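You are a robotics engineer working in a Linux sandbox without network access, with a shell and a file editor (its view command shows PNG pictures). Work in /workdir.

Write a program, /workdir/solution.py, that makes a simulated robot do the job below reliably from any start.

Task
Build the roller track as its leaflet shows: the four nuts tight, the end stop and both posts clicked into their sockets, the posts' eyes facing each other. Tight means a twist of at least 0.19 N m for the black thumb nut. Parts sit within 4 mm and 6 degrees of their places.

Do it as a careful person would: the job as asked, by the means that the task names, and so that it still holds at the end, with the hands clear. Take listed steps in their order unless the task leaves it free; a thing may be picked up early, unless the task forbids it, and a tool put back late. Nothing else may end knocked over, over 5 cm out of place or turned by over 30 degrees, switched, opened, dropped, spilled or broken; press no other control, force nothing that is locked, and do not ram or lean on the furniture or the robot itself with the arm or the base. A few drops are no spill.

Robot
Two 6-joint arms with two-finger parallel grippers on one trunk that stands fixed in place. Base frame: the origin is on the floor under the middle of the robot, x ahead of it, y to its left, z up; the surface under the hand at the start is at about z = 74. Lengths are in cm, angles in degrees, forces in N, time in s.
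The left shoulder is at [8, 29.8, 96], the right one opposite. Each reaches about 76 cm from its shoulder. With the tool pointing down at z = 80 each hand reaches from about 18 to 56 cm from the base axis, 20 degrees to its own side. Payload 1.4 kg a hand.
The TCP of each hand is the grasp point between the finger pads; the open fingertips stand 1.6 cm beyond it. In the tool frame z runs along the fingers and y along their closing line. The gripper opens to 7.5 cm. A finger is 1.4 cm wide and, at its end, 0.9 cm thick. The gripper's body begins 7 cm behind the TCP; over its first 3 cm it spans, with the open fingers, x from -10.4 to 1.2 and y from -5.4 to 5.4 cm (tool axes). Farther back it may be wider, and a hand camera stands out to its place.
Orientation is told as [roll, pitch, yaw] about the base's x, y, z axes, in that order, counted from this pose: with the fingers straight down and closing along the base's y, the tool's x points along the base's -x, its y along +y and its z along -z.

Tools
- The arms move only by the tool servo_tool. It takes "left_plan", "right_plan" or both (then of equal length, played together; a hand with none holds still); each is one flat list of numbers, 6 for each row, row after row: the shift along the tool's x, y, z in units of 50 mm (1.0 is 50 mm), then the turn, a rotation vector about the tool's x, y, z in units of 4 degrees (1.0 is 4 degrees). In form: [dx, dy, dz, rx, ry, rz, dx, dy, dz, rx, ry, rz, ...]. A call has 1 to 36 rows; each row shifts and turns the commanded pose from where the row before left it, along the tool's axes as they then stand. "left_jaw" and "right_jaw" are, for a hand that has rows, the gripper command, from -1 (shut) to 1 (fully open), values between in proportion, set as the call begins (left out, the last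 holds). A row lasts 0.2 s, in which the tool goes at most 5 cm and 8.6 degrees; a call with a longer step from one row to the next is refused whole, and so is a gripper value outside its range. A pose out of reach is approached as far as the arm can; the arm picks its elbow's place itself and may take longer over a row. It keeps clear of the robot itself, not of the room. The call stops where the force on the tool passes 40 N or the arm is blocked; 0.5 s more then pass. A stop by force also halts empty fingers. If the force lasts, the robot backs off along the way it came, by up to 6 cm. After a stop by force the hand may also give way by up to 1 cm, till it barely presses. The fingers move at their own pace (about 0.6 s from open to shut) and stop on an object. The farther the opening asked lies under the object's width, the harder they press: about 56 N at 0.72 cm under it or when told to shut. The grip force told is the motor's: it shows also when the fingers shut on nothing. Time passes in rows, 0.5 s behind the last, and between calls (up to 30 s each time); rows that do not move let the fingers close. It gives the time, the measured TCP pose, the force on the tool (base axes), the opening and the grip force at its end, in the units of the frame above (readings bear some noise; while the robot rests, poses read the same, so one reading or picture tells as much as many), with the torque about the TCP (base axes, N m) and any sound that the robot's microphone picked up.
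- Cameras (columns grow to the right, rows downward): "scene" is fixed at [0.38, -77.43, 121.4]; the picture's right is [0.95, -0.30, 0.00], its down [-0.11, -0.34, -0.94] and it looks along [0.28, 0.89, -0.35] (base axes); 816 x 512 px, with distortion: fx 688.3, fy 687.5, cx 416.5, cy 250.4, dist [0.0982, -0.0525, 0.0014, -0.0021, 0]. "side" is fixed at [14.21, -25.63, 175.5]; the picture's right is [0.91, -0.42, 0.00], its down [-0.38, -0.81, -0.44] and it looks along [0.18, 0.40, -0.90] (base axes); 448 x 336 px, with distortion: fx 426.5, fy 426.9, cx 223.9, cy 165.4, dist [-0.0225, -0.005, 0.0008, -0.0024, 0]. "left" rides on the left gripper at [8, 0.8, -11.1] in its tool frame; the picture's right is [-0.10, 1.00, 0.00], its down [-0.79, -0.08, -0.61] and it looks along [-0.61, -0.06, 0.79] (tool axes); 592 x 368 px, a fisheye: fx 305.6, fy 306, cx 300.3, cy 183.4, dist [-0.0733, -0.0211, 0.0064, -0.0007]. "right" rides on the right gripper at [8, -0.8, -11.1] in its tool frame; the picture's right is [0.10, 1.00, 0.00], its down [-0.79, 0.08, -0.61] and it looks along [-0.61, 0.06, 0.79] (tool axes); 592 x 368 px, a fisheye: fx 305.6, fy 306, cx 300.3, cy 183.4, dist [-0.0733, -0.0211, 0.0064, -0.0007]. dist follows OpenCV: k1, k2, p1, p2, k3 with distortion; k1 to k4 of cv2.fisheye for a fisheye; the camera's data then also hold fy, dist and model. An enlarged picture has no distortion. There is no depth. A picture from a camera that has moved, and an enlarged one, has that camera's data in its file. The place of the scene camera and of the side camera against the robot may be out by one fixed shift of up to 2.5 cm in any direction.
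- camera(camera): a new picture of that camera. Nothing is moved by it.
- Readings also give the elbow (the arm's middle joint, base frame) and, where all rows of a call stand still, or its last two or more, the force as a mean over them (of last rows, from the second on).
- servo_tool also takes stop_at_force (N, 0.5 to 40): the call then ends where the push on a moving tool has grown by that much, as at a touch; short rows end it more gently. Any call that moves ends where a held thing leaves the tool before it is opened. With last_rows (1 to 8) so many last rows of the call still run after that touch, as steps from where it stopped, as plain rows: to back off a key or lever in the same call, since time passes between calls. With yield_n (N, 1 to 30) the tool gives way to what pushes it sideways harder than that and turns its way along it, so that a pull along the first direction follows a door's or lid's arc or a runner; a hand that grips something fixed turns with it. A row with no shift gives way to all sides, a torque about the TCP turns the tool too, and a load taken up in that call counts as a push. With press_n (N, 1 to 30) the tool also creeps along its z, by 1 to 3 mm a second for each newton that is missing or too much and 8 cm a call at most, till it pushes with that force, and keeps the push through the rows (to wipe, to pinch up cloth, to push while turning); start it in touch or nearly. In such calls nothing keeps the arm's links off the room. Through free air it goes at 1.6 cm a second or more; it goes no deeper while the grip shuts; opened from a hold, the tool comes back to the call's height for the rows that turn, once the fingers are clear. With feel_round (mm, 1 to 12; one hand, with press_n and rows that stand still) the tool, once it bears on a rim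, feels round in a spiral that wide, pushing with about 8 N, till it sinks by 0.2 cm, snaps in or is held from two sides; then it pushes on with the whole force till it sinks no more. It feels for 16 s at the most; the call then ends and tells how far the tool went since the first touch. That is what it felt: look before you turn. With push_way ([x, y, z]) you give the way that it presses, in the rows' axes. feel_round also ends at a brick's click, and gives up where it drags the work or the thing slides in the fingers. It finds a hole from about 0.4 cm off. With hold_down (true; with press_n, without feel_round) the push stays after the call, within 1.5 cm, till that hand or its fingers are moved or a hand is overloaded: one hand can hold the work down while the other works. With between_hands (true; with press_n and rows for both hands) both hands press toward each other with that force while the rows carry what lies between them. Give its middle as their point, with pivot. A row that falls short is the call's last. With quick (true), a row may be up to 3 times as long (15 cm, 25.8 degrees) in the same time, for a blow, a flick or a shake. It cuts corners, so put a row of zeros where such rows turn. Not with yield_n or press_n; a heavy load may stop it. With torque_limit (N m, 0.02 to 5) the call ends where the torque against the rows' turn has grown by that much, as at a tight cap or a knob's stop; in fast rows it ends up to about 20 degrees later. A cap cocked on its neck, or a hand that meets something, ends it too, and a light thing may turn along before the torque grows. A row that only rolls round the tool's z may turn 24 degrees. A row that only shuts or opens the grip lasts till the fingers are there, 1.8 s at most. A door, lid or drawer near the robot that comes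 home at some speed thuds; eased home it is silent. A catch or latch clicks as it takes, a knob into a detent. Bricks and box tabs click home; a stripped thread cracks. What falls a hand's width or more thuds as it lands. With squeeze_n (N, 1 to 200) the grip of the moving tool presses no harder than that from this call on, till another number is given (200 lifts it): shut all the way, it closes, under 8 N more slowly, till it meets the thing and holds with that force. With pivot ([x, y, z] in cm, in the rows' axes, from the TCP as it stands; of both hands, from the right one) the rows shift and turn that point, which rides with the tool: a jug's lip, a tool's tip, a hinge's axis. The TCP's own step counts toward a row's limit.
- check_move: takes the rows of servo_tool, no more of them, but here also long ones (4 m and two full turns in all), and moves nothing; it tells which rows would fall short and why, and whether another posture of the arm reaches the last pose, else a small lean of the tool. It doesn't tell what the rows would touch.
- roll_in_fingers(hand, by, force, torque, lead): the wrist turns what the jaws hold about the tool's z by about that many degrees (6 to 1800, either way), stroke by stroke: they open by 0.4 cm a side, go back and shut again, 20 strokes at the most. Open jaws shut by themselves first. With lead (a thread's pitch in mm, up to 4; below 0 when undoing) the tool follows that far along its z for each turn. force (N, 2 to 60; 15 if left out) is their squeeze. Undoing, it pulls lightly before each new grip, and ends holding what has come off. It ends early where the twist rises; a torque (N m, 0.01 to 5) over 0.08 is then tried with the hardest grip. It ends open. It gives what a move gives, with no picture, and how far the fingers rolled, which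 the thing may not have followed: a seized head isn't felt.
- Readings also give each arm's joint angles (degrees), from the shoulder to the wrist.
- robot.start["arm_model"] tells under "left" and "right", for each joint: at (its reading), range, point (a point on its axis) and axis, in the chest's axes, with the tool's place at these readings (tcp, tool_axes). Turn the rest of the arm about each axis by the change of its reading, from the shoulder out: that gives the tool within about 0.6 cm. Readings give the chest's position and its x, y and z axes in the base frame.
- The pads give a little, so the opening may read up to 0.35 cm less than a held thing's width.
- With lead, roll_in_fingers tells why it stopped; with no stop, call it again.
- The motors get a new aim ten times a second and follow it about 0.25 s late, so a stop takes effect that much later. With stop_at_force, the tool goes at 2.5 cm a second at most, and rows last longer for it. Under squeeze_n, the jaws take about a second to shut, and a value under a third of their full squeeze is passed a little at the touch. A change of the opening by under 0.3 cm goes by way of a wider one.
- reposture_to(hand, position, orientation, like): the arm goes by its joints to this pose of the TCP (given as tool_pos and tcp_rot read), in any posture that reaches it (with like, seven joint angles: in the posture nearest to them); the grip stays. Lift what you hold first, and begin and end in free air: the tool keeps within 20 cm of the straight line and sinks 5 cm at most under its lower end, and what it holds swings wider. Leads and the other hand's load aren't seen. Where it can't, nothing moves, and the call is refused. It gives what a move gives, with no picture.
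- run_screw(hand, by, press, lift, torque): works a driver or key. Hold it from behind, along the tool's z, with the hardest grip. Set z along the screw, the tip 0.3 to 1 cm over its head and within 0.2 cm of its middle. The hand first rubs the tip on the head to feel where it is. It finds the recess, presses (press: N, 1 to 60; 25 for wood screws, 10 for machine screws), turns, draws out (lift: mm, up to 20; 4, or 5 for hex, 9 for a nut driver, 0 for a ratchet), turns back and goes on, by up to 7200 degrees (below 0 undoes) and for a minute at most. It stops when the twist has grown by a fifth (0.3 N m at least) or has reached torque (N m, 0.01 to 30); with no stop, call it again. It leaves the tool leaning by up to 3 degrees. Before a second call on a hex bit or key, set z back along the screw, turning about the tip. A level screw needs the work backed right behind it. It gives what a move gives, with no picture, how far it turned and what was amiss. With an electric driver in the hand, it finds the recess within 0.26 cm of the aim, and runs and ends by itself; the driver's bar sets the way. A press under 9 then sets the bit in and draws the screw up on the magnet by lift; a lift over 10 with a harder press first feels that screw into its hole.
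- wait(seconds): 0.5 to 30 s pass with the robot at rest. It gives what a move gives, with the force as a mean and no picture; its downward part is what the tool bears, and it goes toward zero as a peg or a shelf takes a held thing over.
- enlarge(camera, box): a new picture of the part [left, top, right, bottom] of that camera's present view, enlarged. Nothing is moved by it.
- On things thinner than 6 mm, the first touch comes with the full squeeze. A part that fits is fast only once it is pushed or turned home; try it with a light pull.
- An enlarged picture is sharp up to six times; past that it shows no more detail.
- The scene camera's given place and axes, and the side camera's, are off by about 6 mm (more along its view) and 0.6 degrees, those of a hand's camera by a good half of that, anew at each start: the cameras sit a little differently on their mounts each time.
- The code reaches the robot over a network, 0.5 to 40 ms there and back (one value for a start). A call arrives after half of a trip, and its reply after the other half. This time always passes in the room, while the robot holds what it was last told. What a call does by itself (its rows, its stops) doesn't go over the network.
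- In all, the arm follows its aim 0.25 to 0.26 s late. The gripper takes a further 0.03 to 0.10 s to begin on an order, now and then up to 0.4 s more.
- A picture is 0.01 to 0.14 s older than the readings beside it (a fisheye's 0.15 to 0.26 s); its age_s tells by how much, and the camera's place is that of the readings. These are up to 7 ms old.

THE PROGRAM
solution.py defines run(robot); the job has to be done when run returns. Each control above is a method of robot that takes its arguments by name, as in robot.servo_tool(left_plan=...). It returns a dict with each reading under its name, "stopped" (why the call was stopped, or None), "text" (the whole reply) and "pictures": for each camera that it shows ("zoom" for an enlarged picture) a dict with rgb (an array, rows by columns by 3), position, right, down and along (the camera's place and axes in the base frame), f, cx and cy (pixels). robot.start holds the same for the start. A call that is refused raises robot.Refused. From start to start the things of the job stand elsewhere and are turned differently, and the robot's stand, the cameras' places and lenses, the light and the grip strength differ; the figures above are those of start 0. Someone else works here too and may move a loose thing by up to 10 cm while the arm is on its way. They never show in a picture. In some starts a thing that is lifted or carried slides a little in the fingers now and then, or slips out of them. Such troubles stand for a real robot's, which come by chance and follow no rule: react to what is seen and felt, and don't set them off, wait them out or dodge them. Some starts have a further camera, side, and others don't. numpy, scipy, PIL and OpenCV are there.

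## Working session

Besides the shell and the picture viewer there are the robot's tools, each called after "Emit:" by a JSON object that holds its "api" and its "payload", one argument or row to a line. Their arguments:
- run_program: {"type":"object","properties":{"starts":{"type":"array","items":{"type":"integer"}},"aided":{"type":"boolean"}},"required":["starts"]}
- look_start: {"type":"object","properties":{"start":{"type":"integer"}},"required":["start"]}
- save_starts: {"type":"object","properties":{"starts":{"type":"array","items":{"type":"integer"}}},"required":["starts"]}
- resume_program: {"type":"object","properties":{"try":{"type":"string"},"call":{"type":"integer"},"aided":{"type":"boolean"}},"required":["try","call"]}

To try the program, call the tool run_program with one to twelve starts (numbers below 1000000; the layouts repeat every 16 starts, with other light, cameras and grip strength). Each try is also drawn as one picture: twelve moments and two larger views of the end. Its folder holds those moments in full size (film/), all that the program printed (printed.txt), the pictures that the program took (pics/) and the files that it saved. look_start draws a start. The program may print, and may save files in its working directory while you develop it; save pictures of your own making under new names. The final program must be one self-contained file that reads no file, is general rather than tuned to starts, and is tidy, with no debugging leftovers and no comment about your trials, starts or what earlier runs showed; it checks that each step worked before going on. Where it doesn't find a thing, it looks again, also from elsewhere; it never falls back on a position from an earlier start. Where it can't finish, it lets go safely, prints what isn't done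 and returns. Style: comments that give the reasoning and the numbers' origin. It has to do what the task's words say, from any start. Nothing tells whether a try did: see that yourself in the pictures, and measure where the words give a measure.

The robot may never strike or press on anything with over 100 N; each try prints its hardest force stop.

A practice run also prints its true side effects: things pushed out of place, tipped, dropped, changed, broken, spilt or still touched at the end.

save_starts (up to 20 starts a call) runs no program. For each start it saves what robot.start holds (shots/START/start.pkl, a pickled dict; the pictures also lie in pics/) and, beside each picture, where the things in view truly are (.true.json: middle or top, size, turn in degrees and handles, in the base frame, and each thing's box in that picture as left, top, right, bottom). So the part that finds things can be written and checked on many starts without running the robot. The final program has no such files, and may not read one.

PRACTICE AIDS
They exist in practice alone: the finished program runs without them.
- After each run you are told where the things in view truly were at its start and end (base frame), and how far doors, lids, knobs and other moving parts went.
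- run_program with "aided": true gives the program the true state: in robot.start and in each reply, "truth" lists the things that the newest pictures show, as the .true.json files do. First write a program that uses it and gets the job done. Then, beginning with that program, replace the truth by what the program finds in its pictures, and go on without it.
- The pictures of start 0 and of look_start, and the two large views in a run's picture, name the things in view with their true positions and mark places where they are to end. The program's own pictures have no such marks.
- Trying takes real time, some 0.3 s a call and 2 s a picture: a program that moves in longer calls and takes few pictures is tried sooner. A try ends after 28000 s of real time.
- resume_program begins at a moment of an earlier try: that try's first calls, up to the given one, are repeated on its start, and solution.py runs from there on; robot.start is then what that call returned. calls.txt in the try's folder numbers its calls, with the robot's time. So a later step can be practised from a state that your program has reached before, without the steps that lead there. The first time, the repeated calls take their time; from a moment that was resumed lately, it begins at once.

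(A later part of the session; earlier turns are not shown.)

```bash
cd /workdir && cat src/30_vision.py src/35_search.py
```

```text
# ------------------------------------------------------------------------------------------------------------- vision

HUES = {  # middle and half width of the hue, least saturation
    "red": (0, 17, 0.4), "blue": (218, 20, 0.4), "green": (143, 25, 0.35), "yellow": (50, 12, 0.5), "wood": (34, 13, 0.25)}
PAINT = {"roller": "green", "rail": "yellow", "stop": "red", "sender": "blue"}


class View:
    """An enlarged hand-camera picture. Its pose follows the arm's calibration, also a later one."""

    def __init__(self, arm, picture):
        self.arm, self.rgb = arm, picture["rgb"]
        self.width = max(arm.width, PARTS[arm.held.kind].width if arm.held else 0)  # the fingers give round a load
        self.read = joints(shift(*-arm.told_base) @ picture_pose(picture) @ inv(arm.told_mount)) + arm.lash
        self.f, self.centre = picture["f"], np.array([picture["cx"], picture["cy"]]) - 0.5
        self.size = np.array(self.rgb.shape[1::-1])
        lab = cv2.GaussianBlur(cv2.cvtColor(self.rgb.astype(np.float32) / 255, cv2.COLOR_RGB2Lab), (0, 0), 0.6)
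        self.lab = (100 * lab).astype(np.int16)  # whole hundredths take half the memory
        self.maps = {}

    @property
    def tool(self):
        return self.arm.forward(self.read + self.arm.offsets)

    @property
    def pose(self):
        return self.tool @ self.arm.mount

    def project(self, Q):
        return Q[..., :2] / np.maximum(Q[..., 2:], 1e-3) * self.f + self.centre

    def profiles(self, px, normal, reach):
        """Lab colours across the picture's edges, a pixel apart and averaged a little along them."""
        across = np.arange(-reach, reach + 1)[:, None] * normal[:, None]
        return sum(sample(self.lab, (px + k * normal[:, ::-1] * (1, -1))[:, None] + across) / 300 for k in (-1.7, 0, 1.7))

    def colour(self, name):
        """How well each pixel has the colour, from 0 to 255; "open" marks those that the gripper does not hide."""
        if "open" not in self.maps:
            self.sort_colours()
        if name == "busy" and name not in self.maps:
            reach = int(self.f / 25) | 1  # the width of a post's stem, seen from afar
            self.maps[name] = cv2.dilate(self.edges()[0], np.ones((reach, reach), np.uint8))
        return 255 - self.maps[name[4:]] if name.startswith("not ") else self.maps[name]

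    def sort_colours(self):
        free = np.full(self.rgb.shape[:2], 255, np.uint8)
        for solid, M in gripper(np.eye(4), self.width, SEEN_FINGERS):
            Q = apply(inv(self.arm.mount) @ M, solid.points)
            cv2.fillConvexPoly(free, cv2.convexHull(self.project(Q[Q[:, 2] > 1.5]).astype(np.int32)), 0)
        rgb = cv2.GaussianBlur(self.rgb, (0, 0), 0.8).astype(np.float32) + 4
        self.white = self.arm.white
        if self.white is None:
            # The table is grey, so in a wide view the commonest tint near grey is that of the light and the camera.
            some = rgb[::6, ::6][free[::6, ::6] > 0]
            tints, tint = np.log(some / some.mean(1, keepdims=True)), np.zeros(3)
            for width in (0.3, 0.2, 0.12, 0.08):
                grey = np.exp(-0.5 * (norm(tints - tint) / width) ** 2) * some.mean(1)
                tint = grey @ tints / (grey.sum() + 1e-6)
            self.white = np.exp(tint) * np.percentile(some.mean(1)[grey >= np.median(grey)], 80)
        hue, saturation, value = cv2.split(cv2.cvtColor((rgb / self.white).astype(np.float32), cv2.COLOR_RGB2HSV))
        maps = {key: ramp(abs((hue - middle + 180) % 360 - 180), half + 4, half - 4) * ramp(saturation, least - 0.1, least + 0.1)
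                for key, (middle, half, least) in HUES.items()}
        maps["dark"] = ramp(value, 0.8, 0.55) * ramp(saturation, 0.45, 0.3)
        maps["black"] = ramp(value, 0.5, 0.3) * ramp(saturation, 0.6, 0.4)
        maps["pale"] = ramp(value, 0.3, 0.5) * ramp(saturation, 0.3, 0.18)
        self.maps.update({key: (255 * m).astype(np.uint8) for key, m in maps.items()}, open=free)

    def edges(self):
        """How clear an edge each pixel has, and across which direction, in steps of 1/256 of a half turn."""
        if "edges" not in self.maps:
            lab = cv2.GaussianBlur(self.lab.astype(np.float32) / 100, (0, 0), 0.7)
            dx, dy = (cv2.Sobel(lab, cv2.CV_32F, i, 1 - i) / 8 for i in (1, 0))
            xx, yy, xy = (dx * dx).sum(2), (dy * dy).sum(2), (dx * dy).sum(2)
            self.maps["edges"] = ((255 * (xx + yy) / (xx + yy + 1)).astype(np.uint8),
                                  (np.arctan2(2 * xy, xx - yy) * 128 / np.pi % 256).astype(np.uint8))
        return self.maps["edges"]


def sample(image, px):
    return cv2.remap(image, px.astype(np.float32), None, cv2.INTER_LINEAR, borderMode=cv2.BORDER_REPLICATE)


def outline(view, thing, others, spacing):
    """Points on the edges that the view shows of a thing: their places, directions and, on its silhouette, ways out."""
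    camera, M = view.pose, thing.pose
    N = inv(camera) @ M
    eye, E = inv(N)[:3, 3], thing.solid.edges
    front = np.einsum("ek,efk->fe", eye - E[:, 0], E[:, 2:]) > 0
    rim = front[0] ^ front[1]
    drawn = rim | thing.solid.sharp & front[0]
    E, rim = E[drawn], rim[drawn]
    ends = apply(N, E[:, :2])
    ends[..., 2] = np.maximum(ends[..., 2], 2)
    length = np.minimum(norm(view.project(ends[:, 0]) - view.project(ends[:, 1])), 3000)
    count = np.diff(np.r_[0, np.round(np.cumsum(length) / spacing)]).astype(int)
    e = np.repeat(np.arange(len(E)), count)
    t = (np.arange(len(e)) - np.repeat(np.cumsum(count) - count, count) + 0.5) / count[e]
    P = E[e, 0] + t[:, None] * (E[e, 1] - E[e, 0])
    Q = apply(N, P)
    px = view.project(Q)
    ok = (Q[:, 2] > 2) & (px > 3).all(1) & (px < view.size - 4).all(1)
    P, e = P[ok], e[ok]
    blockers = [(thing.solid, M, 0)] + [(s, W, 0.03) for s, W in gripper(view.tool, view.width, SEEN_FINGERS)]
    for other, W, margin in blockers + [(t.solid, t.pose, 0.04) for t in others if t is not thing]:
        A, source = apply(inv(W) @ M, P + 0.02 * (E[e, 2] + E[e, 3])), apply(inv(W), camera[:3, 3])
        near = np.flatnonzero(norm(np.cross(unit(A - source), other.middle - source)) < other.radius + 0.2)
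        if len(near):
            gone = near[other.hides(A[near], source, margin)]
            P, e = np.delete(P, gone, 0), np.delete(e, gone)
    R = M[:3, :3].T
    return apply(M, P), unit(E[e, 1] - E[e, 0]) @ R, (E[e, 2] + E[e, 3]) * rim[e, None] @ R


class Match:
    """The four strongest picture edges beside each point of some things' outlines, up to reach cm away."""

    def __init__(self, view, things, reach, others):
        self.view, self.from_base = view, inv(view.pose)
        outlines = [outline(view, thing, [*things, *others], 5 if reach < 0.3 else 9) for thing in things]
        self.P, along, out = map(np.vstack, zip(*outlines))
        if not len(self.P):
            return
        Q = apply(self.from_base, self.P)
        self.px = view.project(Q)
        self.normal = unit(view.project(apply(self.from_base, self.P + 0.01 * along)) - self.px)[:, ::-1] * (1, -1)
        self.scale = view.f / np.median(Q[:, 2])
        self.reach = np.clip(reach * self.scale, 2.5, 40)
        r = int(np.ceil(self.reach))
        colours = view.profiles(self.px, self.normal, r + 2)
        slope = norm(colours[:, 2:] - colours[:, :-2]) / 2
        a, b, c = slope[:, :-2], slope[:, 1:-1], slope[:, 2:]
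        peaks = np.where((b > a) & (b >= c), b, 0)
        best = np.argsort(-peaks, axis=1)[:, :4]
        fraction = np.clip((a - c) / np.minimum(2 * (a - 2 * b + c), -1e-6), -0.5, 0.5)
        self.offset = best - r + np.take_along_axis(fraction, best, 1)
        peaks = np.take_along_axis(peaks, best, 1)
        # One Lab unit a pixel is about what stands out from the grain.
        self.strength = peaks ** 2 / (peaks ** 2 + 1) * np.sqrt(peaks / (peaks[:, :1] + 1e-6))
        # An edge of a painted part counts little unless it has that colour on its inner side, or on both sides.
        side = np.sum((view.project(apply(self.from_base, self.P + 0.01 * out)) - self.px) * self.normal, 1)
        inner = (0.5 + np.sign(side.round(6)) / 2)[:, None]
        kinds = np.repeat([thing.kind for thing in things], [len(P) for P, _, _ in outlines])
        for kind in set(kinds) & set(PAINT):
            before, after = (sample(view.colour(PAINT[kind]), self.px[:, None] + (self.offset + k)[..., None] *
                                    self.normal[:, None]) / 255 for k in (-3, 3))
            self.strength[kinds == kind] *= (0.3 + 0.7 * (inner * before + (1 - inner) * after))[kinds == kind]

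    def weigh(self, move, sigma):
        Q = apply(self.from_base @ move, self.P)
        miss = self.offset - np.sum((self.view.project(Q) - self.px) * self.normal, 1)[:, None]
        return Q, miss, self.strength * np.exp(-0.5 * (miss / sigma) ** 2)

    def hits(self, move):
        """How well each point lies on an edge. Edges are rounded by some 0.03 cm, which close up is over a pixel."""
        return self.weigh(move, max(1, 0.035 * self.scale))[2].max(1)

    def equations(self, move, frame, sigma):
        """Normal equations for a further step in the given frame."""
        Q, miss, w = self.weigh(move, sigma)
        total = w.sum(1)
        miss = (w * miss).sum(1) / (total + 1e-9)
        w = total / (total + 0.15) / (2 * max(sigma, 1)) ** 2  # halved, as neighbouring points err together
        N = self.from_base @ frame
        g = np.c_[self.normal, -np.sum(self.normal * Q[:, :2], 1) / Q[:, 2]] * self.view.f / Q[:, 2:] @ N[:3, :3]
        J = np.c_[g, np.radians(np.cross(apply(inv(N), Q), g))]
        return J.T @ (J * w[:, None]), J.T @ (w * miss)


class Fit:
    """Moves some things, as one, onto the edges in the views; pose is where the first of them comes to lie.

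    doubt holds the standard errors of their places in cm and degrees, along and about the axes of frame (the first
    thing's upright frame if none is given), and x a first step. score is the share of the outline that ends on edges.
    """

    def __init__(self, things, views, doubt, reaches=(0.5, 0.2, 0.08), others=(), frame=None, x=np.zeros(6)):
        frame = level(things[0].pose) if frame is None else frame
        prior, others = np.diag(1 / np.square(doubt)), [thing for thing in others if thing not in things]
        for reach in reaches:
            begun = frame @ step(x)
            moved = [Thing(thing.kind, begun @ inv(frame) @ thing.pose) for thing in things]
            matches = [m for m in (Match(view, moved, reach, others) for view in views) if len(m.P)]
            for share in np.geomspace(0.5, 0.2, 6):
                F, H, g = frame @ step(x), prior.copy(), -prior @ x
                for m in matches:
                    h, b = m.equations(F @ inv(begun), F, max(share * m.reach, 0.8))
                    H, g = H + h, g + b
                x = twist(step(x) @ step(1.3 * np.linalg.solve(H, g)))  # reweighting converges slowly, so overshoot
        self.move, self.x, self.information = frame @ step(x) @ inv(frame), x, H - prior
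        self.pose = self.move @ things[0].pose
        hits = [m.hits(frame @ step(x) @ inv(begun)) for m in matches]
        self.count = sum(map(len, hits))
        self.score = sum(h.sum() for h in hits) / (self.count + 5)


def best_fit(things, view, doubt, starts, others, frame=None, reach=0.5):
    """Tries a fit from several first steps, since parallel edges and shadows offer false ones."""
    rough = [Fit(things, [view], doubt, (reach, 0.6 * reach), others, frame, np.asarray(x, float)) for x in starts]
    rough.sort(key=lambda fit: -fit.score)
    fits = [Fit(things, [view], doubt, (0.2, 0.08), others, frame, fit.x) for fit in rough[:2]]
    return max(fits, key=lambda fit: fit.score)


def finger_outline(view, mount):
    """Pixels on both fingers' silhouettes, with their outward normals."""
    counts = (16, 12, 6, 3, 0, 6, 10, 10)
    P, D = np.array([(a + (i + 0.5) / n * (b - a), unit(b - a))
                     for a, b, n in zip(FINGER_OUTLINE, FINGER_OUTLINE[1:], counts) for i in range(n)]).swapaxes(0, 1)
    P = np.vstack([(P + (0, view.width / 2, 0)) * (1, s, 1) for s in SIGNS])
    D = np.vstack([D * (s, 1, s) for s in SIGNS])
    px = view.project(apply(inv(mount), P))
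    return px, unit(view.project(apply(inv(mount), P + 0.01 * D)) - px)[:, ::-1] * (-1, 1)


def find_mount(arm, views):
    """The camera's pose in the tool frame, from pictures of the dark fingers at two openings."""
    shifts = box(range(-90, 91, 3), range(-90, 91, 3), [0])[:, :2]
    score = 0
    for view in views:
        slope = np.stack(np.gradient(cv2.GaussianBlur(view.lab[..., 0] / 100, (0, 0), 3))[::-1], -1)
        px, normal = finger_outline(view, arm.told_mount)
        at = np.clip(np.round(px + shifts[:, None]), 0, view.size - 1).astype(int)
        score += np.clip(np.sum(slope[at[..., 1], at[..., 0]] * normal, -1), 0, 3).mean(1)
    x = np.r_[-shifts[score.argmax()] / views[0].f * 13, 0, 0, 0, 0]  # the fingers are some 13 cm from the camera
    doubt = np.repeat([0.4, 0.25], 3)  # how differently the cameras sit on their mounts
    for reach in (20, 10, 5, 3):
        seen = []
        for view in views:
            px, normal = finger_outline(view, arm.told_mount @ step(x))
            light = view.profiles(px, normal, reach + 2)[..., 0]
            slope = (light[:, 2:] - light[:, :-2]) / 2
            k = slope[:, 1:-1].argmax(1)
            a, b, c = (slope[np.arange(len(k)), k + i] for i in range(3))
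            offset = k - reach + np.clip((a - c) / np.minimum(2 * (a - 2 * b + c), -1e-6), -0.5, 0.5)
            ok = (b > 2) & (px > 5).all(1) & (px < view.size - 6).all(1)
            seen.append((view, ok, normal, px + offset[:, None] * normal))
        result = least_squares(lambda x: np.concatenate(
            [np.sum((finger_outline(view, arm.told_mount @ step(x))[0] - px) * normal, 1)[ok]
             for view, ok, normal, px in seen] + [x / doubt]), x, loss="soft_l1", max_nfev=12)
        x = result.x
    # The outline has 252 points in the two pictures; a true fit has most of them within a pixel.
    return arm.told_mount @ step(x) if np.sum(abs(result.fun) < 1) > 130 else None


# ------------------------------------------------------------------------------------------------------------- search

def column(*heights):
    return box([0], [0], heights)


# For each kind: the turn after which it looks the same, the grid step of a search, and points that have a colour seen
# from any side ("not" for those beside it that must not have it). The first group lies about the upright axis.
LOOKS = {
    "bed": (360, 1.0, [("dark", box((-2, 2), (-2, 2), [1])), ("dark", box((-7, -3.5, 3.5, 7), (-6, 0, 6), [1])),
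                       ("red", box((9.5, 12.1), pair(1.3), [1.7])), ("blue", box(pair(1.3), (-7.5, -4.9), [1.7]))]),
    "full tray": (180, 0.7, [("green", column(2)), ("green", box(np.arange(-2, 3) * PITCH, (-2.3, 0, 2.3), [2])),
                             ("wood", box((-8.5, -5.4, -1.8, 1.8, 5.4, 8.5), pair(3.6), [2.2]))]),
    "full rack": (180, 0.7, [("wood", column(0.75)), ("wood", box((-8.5, -4, 0, 4, 8.5), (-3.5, 0, 3.5), [0.75])),
                             ("not wood", np.vstack([box(pair(12), (-3, 0, 3), [0]), box((-6, 0, 6), pair(7), [0])]))]),
    "leaflet": (80, 0.7, [("green", on_leaflet([4.7], (-0.5, 0, 0.5))), ("yellow", on_leaflet((3.1, 6.3), (-3, 0, 3))),
                          ("not dark", on_leaflet((1.6, 10.5, 20), (8, 19, 22, 33)))]),
    "rail": (180, 0.5, [("yellow", column(0.6)), ("yellow", box((-11.4, -8, -4, 4, 8, 11.4), pair(0.4), [0.6])),
                        ("not yellow", box(pair(13.2), [0], [0.3])), ("not yellow", box((-8, 0, 8), pair(1.9), [0.6]))]),
    "roller": (180, 0.5, [("green", column(0)), ("green", box(pair(0.5), (-2.5, 0, 2.5), [0])),
                          ("not green", box([0], pair(4), [0]))]),
    "nut": (0, 0.4, [("dark", drum([(0.6, 0.7)], 6)), ("not dark", drum([(2.1, 0.6)], 10))]),
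    "stop": (180, 0.5, [("red", column(0.6, 2, 4, 6.3)), ("red", box([0], pair(1.7), (2, 4, 6.3)))]),
    "sender": (90, 0.5, [("blue", column(0.6, 2, 3.5, 5, 6.6, 7.8))]),
    "reflector": (90, 0.4, [("busy", column(0.6, 3, 5, 7.5)), ("pale", column(0.6, 2, 3.5, 5, 6.6, 7.8))]),
}


def lookup(view, Q):
    """Rows and columns of points in the camera's frame, and which of them the picture shows."""
    px = view.project(Q) + 0.5
    x, y = np.moveaxis(np.clip(px, 0, view.size - 1).astype(np.int32), -1, 0)
    return (y, x), (Q[..., 2] > 2) & (px > 0).all(-1) & (px < view.size).all(-1) & (view.colour("open")[y, x] > 0)


def placed(N, P):
    """The points P under each of the poses N."""
    return np.einsum("kij,nj->kni", N[:, :3, :3], P, optimize=True) + N[:, None, :3, 3]


def colour_score(groups, poses, views, spread=0.0, unseen=0.2):
    """For each pose, how well the marks have their colours, forgiving spread cm; a hidden group scores unseen."""
    score = 1.0
    for name, P in groups:
        total, count = 0.0, 0.0
        for view in views:
            Q = placed(inv(view.pose) @ poses, P)
            at, seen = lookup(view, Q)
            if seen.any():
                size = 2 * int(spread * view.f / np.median(Q[seen, 2])) + 1
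                image = cv2.dilate(view.colour(name), np.ones((size, size), np.uint8))
                total, count = total + (image[at] / 255 * seen).mean(1), count + seen.mean(1)
        score = score * (total + 0.1 * unseen) / (count + 0.1)
    return score * np.ones(len(poses))


def edge_score(solid, poses, views, spread):
    """For each pose, how much better the pictures' edges agree with the solid's than with edges across them."""
    lengths = norm(solid.edges[:, 1] - solid.edges[:, 0]) * solid.sharp
    at = np.linspace(0, lengths.sum(), 122)[1:-1]
    e = np.searchsorted(np.cumsum(lengths), at)
    a, b, m, n = solid.edges[e].swapaxes(0, 1)
    P = b + unit(a - b) * (np.cumsum(lengths)[e] - at)[:, None]
    total, count = 0.0, 20.0
    for view in views:
        N = inv(view.pose) @ poses
        Q = placed(N, P)
        (y, x), seen = lookup(view, Q)
        if seen.any():
            rays = -np.einsum("kij,ki->kj", N[:, :3, :3], N[:, :3, 3])[:, None] - P
            seen &= np.maximum(np.sum(rays * m, -1), np.sum(rays * n, -1)) > 0
            along = view.project(placed(N, P + 0.05 * unit(b - a))) - view.project(Q)
            k = np.round(np.arctan2(along[..., 0], -along[..., 1]) * 8 / np.pi).astype(int) % 8
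            size = 2 * int(spread * view.f / np.median(Q[..., 2]).clip(8) + 0.5) + 1
            clear, across = view.edges()
            maps = np.array([cv2.dilate(clear * (across - np.uint8((32 * i - 25) % 256) < 51), np.ones((size, size), np.uint8))
                             for i in range(8)])
            total = total + ((maps[k, y, x] / 255 - maps[(k + 4) % 8, y, x] / 510) * seen).sum(1)
            count = count + seen.sum(1)
    return total / count * np.ones(len(poses))


def candidates(kind, views, allowed, count, rest=np.eye(4), spread=0.0):
    """The likeliest poses of a thing that rests on the table where the function allowed says so, best first."""
    period, grid, groups = LOOKS[kind]
    solid = SOLIDS[kind]
    cells = box(np.arange(14, 85, grid), np.arange(-50, 60, grid), [TABLE])  # what the arms reach, and the leaflet
    cells = cells[allowed(cells)]
    poses = np.tile(rest, (len(cells), 1, 1))
    poses[:, :3, 3] += cells
    score = colour_score(groups[:1], poses, views, spread)
    cells = cells[np.argsort(-score)[:min(np.sum(score > 0.3), 6000)]]
    if not len(cells):
        return []
    span = norm(apply(rest, solid.corners)[:, :2]).max()
    turns = np.linspace(0, period, int(np.radians(period) * span / grid / 1.2) + 1, endpoint=False)
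    best, scores = np.zeros((0, 4, 4)), np.zeros(0)
    for angle in turns:
        poses = np.tile(Rz(angle) @ rest, (len(cells), 1, 1))
        poses[:, :3, 3] += cells
        best, scores = np.r_[best, poses], np.r_[scores, colour_score(groups, poses, views, spread)]
        keep = np.argsort(-scores)[:6000 if kind == "reflector" else 400]  # white on grey is told by edges alone
        best, scores = best[keep], scores[keep]
    scores *= np.concatenate([edge_score(solid, best[i:i + 1000], views, 0.55 * grid + spread)
                              for i in range(0, len(best), 1000)]).clip(0.01)
    found = []
    while len(found) < count and scores.max() > 0:
        found.append(best[scores.argmax()])
        scores[norm(best[:, :3, 3] - found[-1][:3, 3]) < min(span, 2.0) + 0.2] = 0
    return found


def shown(view, solid, M):
    """The share of a solid that lies in the picture and clear of the gripper."""
    return lookup(view, apply(inv(view.pose) @ M, solid.points))[1].mean()


def vouch(kind, views, guess, others):
    """Fits a candidate in each view that shows it, as the views disagree by millimetres. Gives a score and a pose."""
    solid, fits, hits = SOLIDS[kind], [], []
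    for view in views:
        if shown(view, solid, guess) > 0.4:
            fits.append(Fit([Thing(kind, guess)], [view], (0.4, 0.4, 0.05, 0.2, 0.2, 15), (0.6, 0.3, 0.12), others))
            colour = colour_score(LOOKS[kind][2], fits[-1].pose[None], [view], unseen=1)[0]
            hits.append(fits[-1].score * fits[-1].count * min(1.25 * colour, 1))
    return (sum(hits) / (sum(f.count for f in fits) + 10), fits[np.argmax(hits)].pose) if fits else (0.0, guess)


def eye_forward(post, views, others):
    """The post's pose with its eye along y: of its four quarter turns, that with most of the eye's colour in place."""
    marks = apply(shift(0, 1.18, 7.32) @ Rx(90), drum([(0.2, 0), (0.45, 0)], 8))
    marks = np.vstack([marks, apply(shift(0, 0.98, 7.32) @ Rx(90), drum([(0.7, 0)], 16))])
    colour, poses, votes = "red" if post.kind == "reflector" else "black", [post.pose @ Rz(90 * k) for k in range(4)], []
    for M in poses:
        votes.append(0.0)
        for view in views:
            if shown(view, post.solid, M) > 0.4:
                W = Fit([Thing(post.kind, M)], [view], (0.3, 0.3, 0.05, 0.2, 0.2, 4), (0.4, 0.15), others).pose
                Q = apply(inv(view.pose) @ W, marks)
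                at, seen = lookup(view, Q)
                seen &= ~post.solid.hides(marks, apply(inv(W), view.pose[:3, 3]))
                votes[-1] += np.sum((view.colour(colour)[at] / 255 - 0.3) * seen * view.f / Q[:, 2])
    LOG("eye", post.kind, np.array(votes).round())
    return poses[np.argmax(votes)]
```

```bash
cd /workdir && cat src/50_survey.py src/70_hands.py
```

```text
# -------------------------------------------------------------------------------------------------------- calibration

LANDMARKS = ("bed", "full tray", "full rack")
LOOSE = {"rail": 2, "stop": 1, "sender": 1, "nut": 4, "reflector": 1}
POSTS = ("reflector", "sender")
STANDING = ("stop",) + POSTS


def sight(kind, view, guess=None):
    """Where a big thing stands before the camera: (kind, view, pose in the camera's frame, covariance), or None."""
    guesses = [guess] if guess is not None else candidates(kind, [view], lambda P: P[:, 0] < 72, 2, spread=0.5)
    fits = [Fit([Thing(kind, M)], [view], (2, 2, 2, 4, 4, 4), (1.5, 1, 0.6, 0.3, 0.15, 0.08)) for M in guesses]
    fit = max(fits, key=lambda f: f.score, default=None)
    if fit is None or fit.score < 0.58 or fit.count < 200:
        return None
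    # Besides the fit's own error, play and flex put the hand some 0.08 cm and 0.15 degrees off in each posture.
    tool = inv(fit.pose) @ view.tool
    J = np.array([twist(tool @ step(e) @ inv(tool)) for e in np.diag(np.repeat([0.08, 0.15], 3))]).T
    return kind, view, inv(view.pose) @ fit.pose, 4 * np.linalg.inv(fit.information + 1e-3 * np.eye(6)) + J @ J.T


def calibrate(arms, sightings):
    """Sets each arm's joint offsets so that the landmarks stand level and still. Returns their poses."""
    kinds = sorted({kind for kind, _, _, _ in sightings})
    roots = [np.linalg.cholesky(np.linalg.inv(cover)).T for _, _, _, cover in sightings]
    begun = {kind: view.pose @ N for kind, view, N, _ in sightings}
    doubt = np.array([0.3, 0.6, 0.9, 4, 1.5, 3.5, 0.15, 0.15, 0.2])  # the wrist has most of the error that the task tells of

    def unpack(x):
        arms[0].correct(x[:9].copy())
        arms[1].correct(x[9:18].copy())
        return {kind: shift(a, b, TABLE) @ Rz(c) for kind, (a, b, c) in zip(kinds, x[18:].reshape(-1, 3))}

    def errors(x):
        places = unpack(x)
        out = [x[:18] / np.tile(doubt, 2)]
        for (kind, view, N, _), root in zip(sightings, roots):
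            D = inv(view.pose @ N) @ places[kind]
            out.append(root @ twist(D @ Rz(180) if D[0, 0] < 0 and LOOKS[kind][0] == 180 else D))
        return np.concatenate(out)

    x = np.concatenate([arm.errors for arm in arms] + [[*begun[kind][:2, 3], heading(begun[kind])] for kind in kinds])
    result = least_squares(errors, least_squares(errors, x, max_nfev=4).x, loss="cauchy", f_scale=3, max_nfev=8)
    places = unpack(result.x)
    LOG("calib", *[a.errors for a in arms], "res", norm(result.fun[18:].reshape(-1, 6)).round(1))
    return places


# -------------------------------------------------------------------------------------------------------------- scene

class Scene:
    """The two arms and what is known of the table."""

    def __init__(self, robot):
        self.arms = [Arm(robot, side) for side in ("left", "right")]
        self.things, self.views, self.sightings, self.places = [], [], [], {}
        self.bed = self.leaflet = None

    def others(self, *left_out):
        return [thing for thing in self.things if thing not in left_out]

    def floor(self, P):
        """The height to travel at: 3 cm over the posts, the tallest parts, and as far from the leaflet."""
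        height = np.full(len(P), 12.4)
        if self.leaflet:
            x, y, _ = apply(inv(self.leaflet.pose), P).T
            height = np.maximum(height, np.minimum((x + 5.5) * np.sqrt(3), 30) * (abs(y - 13.7) < 25))
        return TABLE + height

    def park(self, arm):
        side = np.sign(arm.base[1])
        M = hand_pose(24, 43.5 * side, 98, 35 * side)  # drawn in and to its own side, out of the other arm's way
        if norm(arm.pose[:3, 3] - M[:3, 3]) > 4:
            arm.travel(M, self.floor)

    def go(self, arm, M, **options):
        self.park(self.arms[arm is self.arms[0]])
        arm.travel(M, self.floor, **options)

    def overlook(self, arm, place, yaw=0.0, height=22.0):
        """Takes the camera as nearly over a place as the arm allows, seen along yaw from the arm's foot."""
        swing = np.degrees(np.arctan2(*(place - arm.base)[1::-1]))
        for back in range(40):
            M = shift(place[0], place[1], TABLE + height) @ Rz(swing) @ shift(-back) @ Ry(-min(back, 16)) @ Rz(yaw)
            M = M @ shift(3) @ DOWN
            if arm.margin(M) > 8:
                return self.go(arm, M, width=7.5)
        raise Trouble("no arm's posture looks at a place")

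    def note_landmarks(self, view):
        self.views.append(view)
        for kind in LANDMARKS:
            guess = self.places.get(kind)
            if guess is None or shown(view, SOLIDS[kind], guess) > 0.4:
                seen = guess is not None and sight(kind, view, guess) or sight(kind, view)
                self.sightings += [seen] if seen else []
        if self.sightings and self.sightings[-1][1] is view:
            self.places = calibrate(self.arms, self.sightings)

    def check_camera(self, arm):
        """Finds how the camera sits, from the fingers; if the background hides their edges it waits for another."""
        if arm.mount is arm.told_mount:
            views = []
            for width in (1.0, 6.0):
                arm.jaws(width)
                views.append(arm.zoom(0, 0.05, 0.4))
            mount = find_mount(arm, views)
            arm.mount = arm.mount if mount is None else mount

    def survey(self):
        """Each hand looks over its half of the table, and from two sides at a landmark to tell its joints apart."""
        for arm in self.arms:
            side = np.sign(arm.base[1])
            for x, y, pitch in ((37, 10, -5), (45, 12, -18), (49, 34, -18), (37, 34, -5)):
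                self.go(arm, hand_pose(x, y * side, 98, 0, pitch), width=7.5)
                view = arm.zoom(0, -0.52, 0.85)
                self.check_camera(arm)
                self.note_landmarks(view)
            arm.white = np.median([view.white for view in self.views[-4:]], 0)
            if self.places:
                near = min(self.places.values(), key=lambda M: norm(M[:3, 3] - arm.base - (25, 0, 0)))[:3, 3]
                for yaw in (-75, 75):
                    self.overlook(arm, near, yaw)
                    self.note_landmarks(arm.look(near + box(pair(12), pair(12), (0, 4)), 0))
        for arm, y in itertools.product(self.arms, (22, 0, 48)):
            if len(self.places) < len(LANDMARKS):
                self.overlook(arm, np.array([45, y * np.sign(arm.base[1]), TABLE]))
                self.note_landmarks(arm.zoom(0, -0.52, 0.85))
        if len(self.places) < len(LANDMARKS):
            raise Trouble("not found: " + ", ".join(kind for kind in LANDMARKS if kind not in self.places))
        self.bed, tray, rack = (Thing(kind.split()[-1], self.places[kind]) for kind in LANDMARKS)
        self.things = [self.bed, tray, rack] + [Thing("plate", M, rack) for M in IN_RACK]
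        self.things += [Thing("roller", M, tray) for M in IN_TRAY]
        fits = [Fit([Thing("leaflet", M)], self.views, (1, 1, 0.3, 0.3, 2, 3), (1.5, 1, 0.5, 0.25), self.things)
                for M in candidates("leaflet", self.views, lambda P: P[:, 0] > 45, 3, Rz(-40), 0.4)]
        best = max(fits, key=lambda fit: fit.score, default=None)
        if best and best.score > 0.35:
            self.leaflet = Thing("leaflet", level(best.pose))
            self.things.append(self.leaflet)
        LOG("leaflet", [round(f.score, 2) for f in fits])
        for kind, count in LOOSE.items():
            self.gather(kind, count)
        self.map_clutter()
        self.views, self.sightings = [], []

    def vacant(self, P, others, gap=0.5):
        """Which places on the table are before the leaflet and clear of the other things."""
        free = np.full(len(P), True)
        if self.leaflet:
            x, y, _ = apply(inv(self.leaflet.pose), P).T
            free = (x < -2) & (x > -55) & (abs(y - 13.7) < 45)  # the bench is 50 cm deep there, the kit's share 70 wide
        for thing in others:
            near = np.flatnonzero(free & (norm(P - thing.middle) < thing.solid.radius + gap + 1))
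            if len(near):
                free[near] = thing.solid.gap(apply(inv(thing.pose), P[near] + (0, 0, 0.3))) > gap
        return free

    def gather(self, kind, count):
        """Adds the things of a kind. A doubtful one is looked at from close by; if none is left, from more places."""
        more = [(x, y, yaw) for yaw in (0, 60) for x, y in itertools.product((52, 30), (-8, 18, -30, 42))]
        rejected = []
        while count:
            ranked = sorted((vouch(kind, self.views, M, self.things) for M in candidates(
                kind, self.views, lambda P: self.vacant(P, self.things + rejected), count + 5, spread=0.15)),
                key=lambda found: -found[0])
            LOG(kind, [(round(float(s), 2), M[:2, 3].round()) for s, M in ranked[:count + 2]])
            for score, M in ranked:
                if count and score > 0.2 and self.vacant(M[None, :3, 3], self.things)[0]:
                    if score < 0.4 or kind in POSTS:
                        score, M = self.look_closer(kind, M)
                    thing = Thing(kind, M)
                    if kind in POSTS and score >= 0.4:
                        thing.local = eye_forward(thing, self.views, self.things)
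                    (self.things if score >= 0.4 else rejected).append(thing)
                    count -= score >= 0.4
            if count and not more:
                raise Trouble("not found: " + kind)
            for _ in range(2 if count else 0):
                x, y, yaw = more.pop(0)
                self.views.append(self.close_view(np.array([[x, y, TABLE]]), yaw, 15))

    def seek(self, thing):
        """Finds a loose thing anew, first within the 10 cm that someone may have moved it."""
        self.things.remove(thing)
        self.views = [self.close_view(thing.bounds, yaw, 12) for yaw in (0, 60)]
        self.gather(thing.kind, 1)
        self.views = []

    def look_closer(self, kind, guess):
        """Scores a candidate afresh in a close view, in which it may lie a centimetre from where it was expected."""
        self.views.append(self.close_view(Thing(kind, guess).bounds))
        poses = [guess] + candidates(kind, self.views[-1:], lambda P: norm(P - guess[:3, 3]) < 2.5, 1)
        turns = (0, 90, 180, 270) if kind in POSTS else (0,)
        found = [vouch(kind, self.views[-1:], M @ Rz(a), self.things) for M in poses for a in turns]
        LOG("  close", np.array([s for s, _ in found]))
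        return max(found, key=first)

    def close_view(self, points, yaw=0.0, spare=3.0):
        arm = min(self.arms, key=lambda a: norm(points.mean(0) - a.base))
        self.overlook(arm, points.mean(0), yaw, 17)
        return arm.look(points, spare)

    def map_clutter(self):
        """Points over the table that no view shows against bare table, and that no known thing explains."""
        P = box(np.arange(14, 80, 0.5), np.arange(-48, 56, 0.5), [TABLE + 1.5])
        for view in self.views:
            at, seen = lookup(view, apply(inv(view.pose), P))
            P = P[~seen | (view.colour("pale")[at] < 128)]
        self.clutter = P[self.vacant(P - (0, 0, 1.5), [t for t in self.things if t is not self.leaflet], 1.0)]


# ------------------------------------------------------------------------------------------------ taking and setting

def spread(a, b, reach):
    """First steps for a fit: a grid of three by three along two axes."""
    return [reach * (i * np.eye(6)[a] + j * np.eye(6)[b]) for i in (0, -1, 1) for j in (0, -1, 1)]


class Hands(Planner):
    def locate(self, thing, view, rough):
        """Puts a resting thing, with all that it holds, where the view shows it; tells whether the view does."""
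        group = [thing] + [t for t in self.things if t.holder is thing]
        spin = 0.01 if thing.kind == "nut" else np.degrees(1 / thing.solid.radius)
        doubt = np.array([1, 1, 0.6, 0.7, 0.7, 0.6 * spin]) * (0.7 if rough else 0.25)
        if thing.holder:
            doubt[2:5] = 0.005, 0.03, 0.03
        if rough:
            fit = best_fit(group, view, doubt, spread(0, 1, 0.8), self.things)
            if fit.score < 0.45:
                fit = max(fit, best_fit(group, view, 1.5 * doubt, spread(0, 1, 1.7), self.things), key=lambda f: f.score)
        else:
            fit = Fit(group, [view], doubt, (0.3, 0.15, 0.08), self.things)
        LOG("locate", thing.kind, fit.x, fit.score, fit.count)
        if fit.score > 0.33:
            thing.put(fit.pose, thing.holder)
        return fit.score > 0.33

    def see_grip(self, view, plan):
        """Measures how the held thing sits in the fingers, which centre it and square it but for its pitch.

        One picture tells its distance poorly, so what was known before counts for much, unless it has clearly slid.
        """
        thing = view.arm.held
        thing.local = plan.grip
        fit = Fit([thing], [view], (0.02, 0.04, 0.02, 0.2, 0.15, 0.25), (0.25, 0.15, 0.08), self.things, view.tool)
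        slid = best_fit([thing], view, (0.3, 0.04, 0.3, 0.2, 3, 0.25), spread(0, 2, 0.4), self.things, view.tool, 0.3)
        LOG("grip", fit.x, fit.score, "or", slid.x, slid.score, fit.count)
        if slid.score > 1.15 * fit.score:
            fit, plan.grip = slid, step(slid.x * (1, 0, 1, 0, 1, 0)) @ plan.grip
        thing.put(fit.pose, view.arm)

    def pick(self, thing, plan):
        arm, part = plan.arm, PARTS[thing.kind]
        depth = thing.solid.bounds[-1, 2] - part.height + TIP  # how far the fingertips reach past its top

        def look(rough):
            view = arm.look(thing.bounds, 2.5 if rough or thing.holder else 1)
            if not (self.locate(thing.holder or thing, view, rough) and (not thing.holder or self.locate(thing, view, False))):
                raise Astray("the %s does not show where it was" % thing.kind)
            return thing.pose @ plan.pick

        self.go(arm, thing.pose @ plan.pick @ shift(z=-depth - 3.5), width=part.opening)
        M = look(True) @ shift(z=-depth - 0.6)
        arm.slide(M, 1.5)
        M = look(False)
        arm.settle(M @ shift(z=-depth - 0.6), (0, 0, TIP), 0.15, 0.8)
        arm.slide(M, 1.5)
        LOG("down", twist(inv(M) @ arm.pose), arm.force)
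        arm.settle(M, (0, 0, TIP / 2), 0.12, 0.8, tries=2)
        LOG("down", twist(inv(M) @ arm.pose), arm.force)
        arm.jaws(0, 6, squeeze_n=200)
        LOG("shut", arm.width, arm.reply[arm.side + "_grip_force"], twist(inv(M) @ arm.pose))
        if abs(arm.width - part.width + 0.1) > 0.35:
            raise Trouble("the fingers shut to %.1f cm on the %s" % (arm.width, thing.kind))
        plan.grip = step(twist(inv(arm.pose) @ M) * (1, 0, 1, 0, 1, 0)) @ inv(plan.hold)
        arm.held, thing.holder, thing.local = thing, arm, plan.grip
        arm.slide(shift(z=2.5) @ M, 1.3)
        self.see_grip(arm.look(thing.bounds, 0.8), plan)

    def misfit(self, thing, seat):
        """The steps of a part's ends from their places in the seat, in the bed's frame."""
        P = thing.solid.bounds[::2] * ((0, 1, 0) if thing.kind == "roller" else (1, 1, 0))
        return apply(inv(self.bed.pose) @ thing.pose, P) - apply(seat, P)

    def insert(self, plan, seat):
        arm = plan.arm
        thing, part = arm.held, PARTS[arm.held.kind]
        sharp = np.array([0.5, 0.5, np.degrees(0.04 / norm(thing.solid.bounds[0, :2]))])

        def tool(height):
            return self.bed.pose @ shift(z=height) @ seat @ inv(thing.local)

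        def look(rough=False):
            around = apply(self.bed.pose @ seat, box(pair(4), pair(4), [0]))
            view = arm.look(np.vstack([thing.bounds, apply(self.bed.pose @ seat, thing.solid.bounds), around]), 1.5)
            if not self.locate(self.bed, view, rough):
                raise Trouble("the bed does not show where it was")
            self.see_grip(view, plan)

        def show(what):
            off = self.misfit(thing, seat)
            LOG(what, off[[0, 3]].ravel(), arm.force)

        def align():
            for _ in range(6):
                off = self.misfit(thing, seat) - (0, 0, part.entry + 0.4)
                show("  off")
                if norm(off[:, :2]).max() < 0.45 * part.play and abs(off[:, 2]).max() < 0.25:
                    break
                arm.nudge(tool(part.entry), thing.local[:3, 3], sharp, 0.4)

        self.go(arm, tool(part.entry + 1.8))
        look(True)
        arm.slide(tool(part.entry + 0.6))
        for attempt in range(4):
            align()
            look()
            align()
            arm.nudge(tool(part.entry), thing.local[:3, 3], 9, -0.6)
            show("peck")
            look()
            show("seen")
            if self.misfit(thing, seat)[:, 2].max() < part.entry - 0.3:
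                break
            arm.slide(tool(part.entry + 0.6))
        else:
            raise Trouble("the %s does not go in" % thing.kind)
        if thing.kind != "nut":
            arm.slide(tool(-0.3), 0.8)
            show("down")
        if thing.kind in ("stop",) + POSTS:
            LOG(arm.reply["text"])
            arm.play([], 10, press_n=20)
            show("press")
            LOG(arm.reply["text"])
            arm.restart()
        look()
        show("seen")

    def release(self, arm, holder):
        thing, part = arm.held, PARTS[arm.held.kind]
        thing.put(thing.pose, holder)
        arm.held = None
        arm.jaws(part.width + 0.7)
        arm.slide(arm.forward(arm.goal) @ shift(z=-4), 1.5)
```

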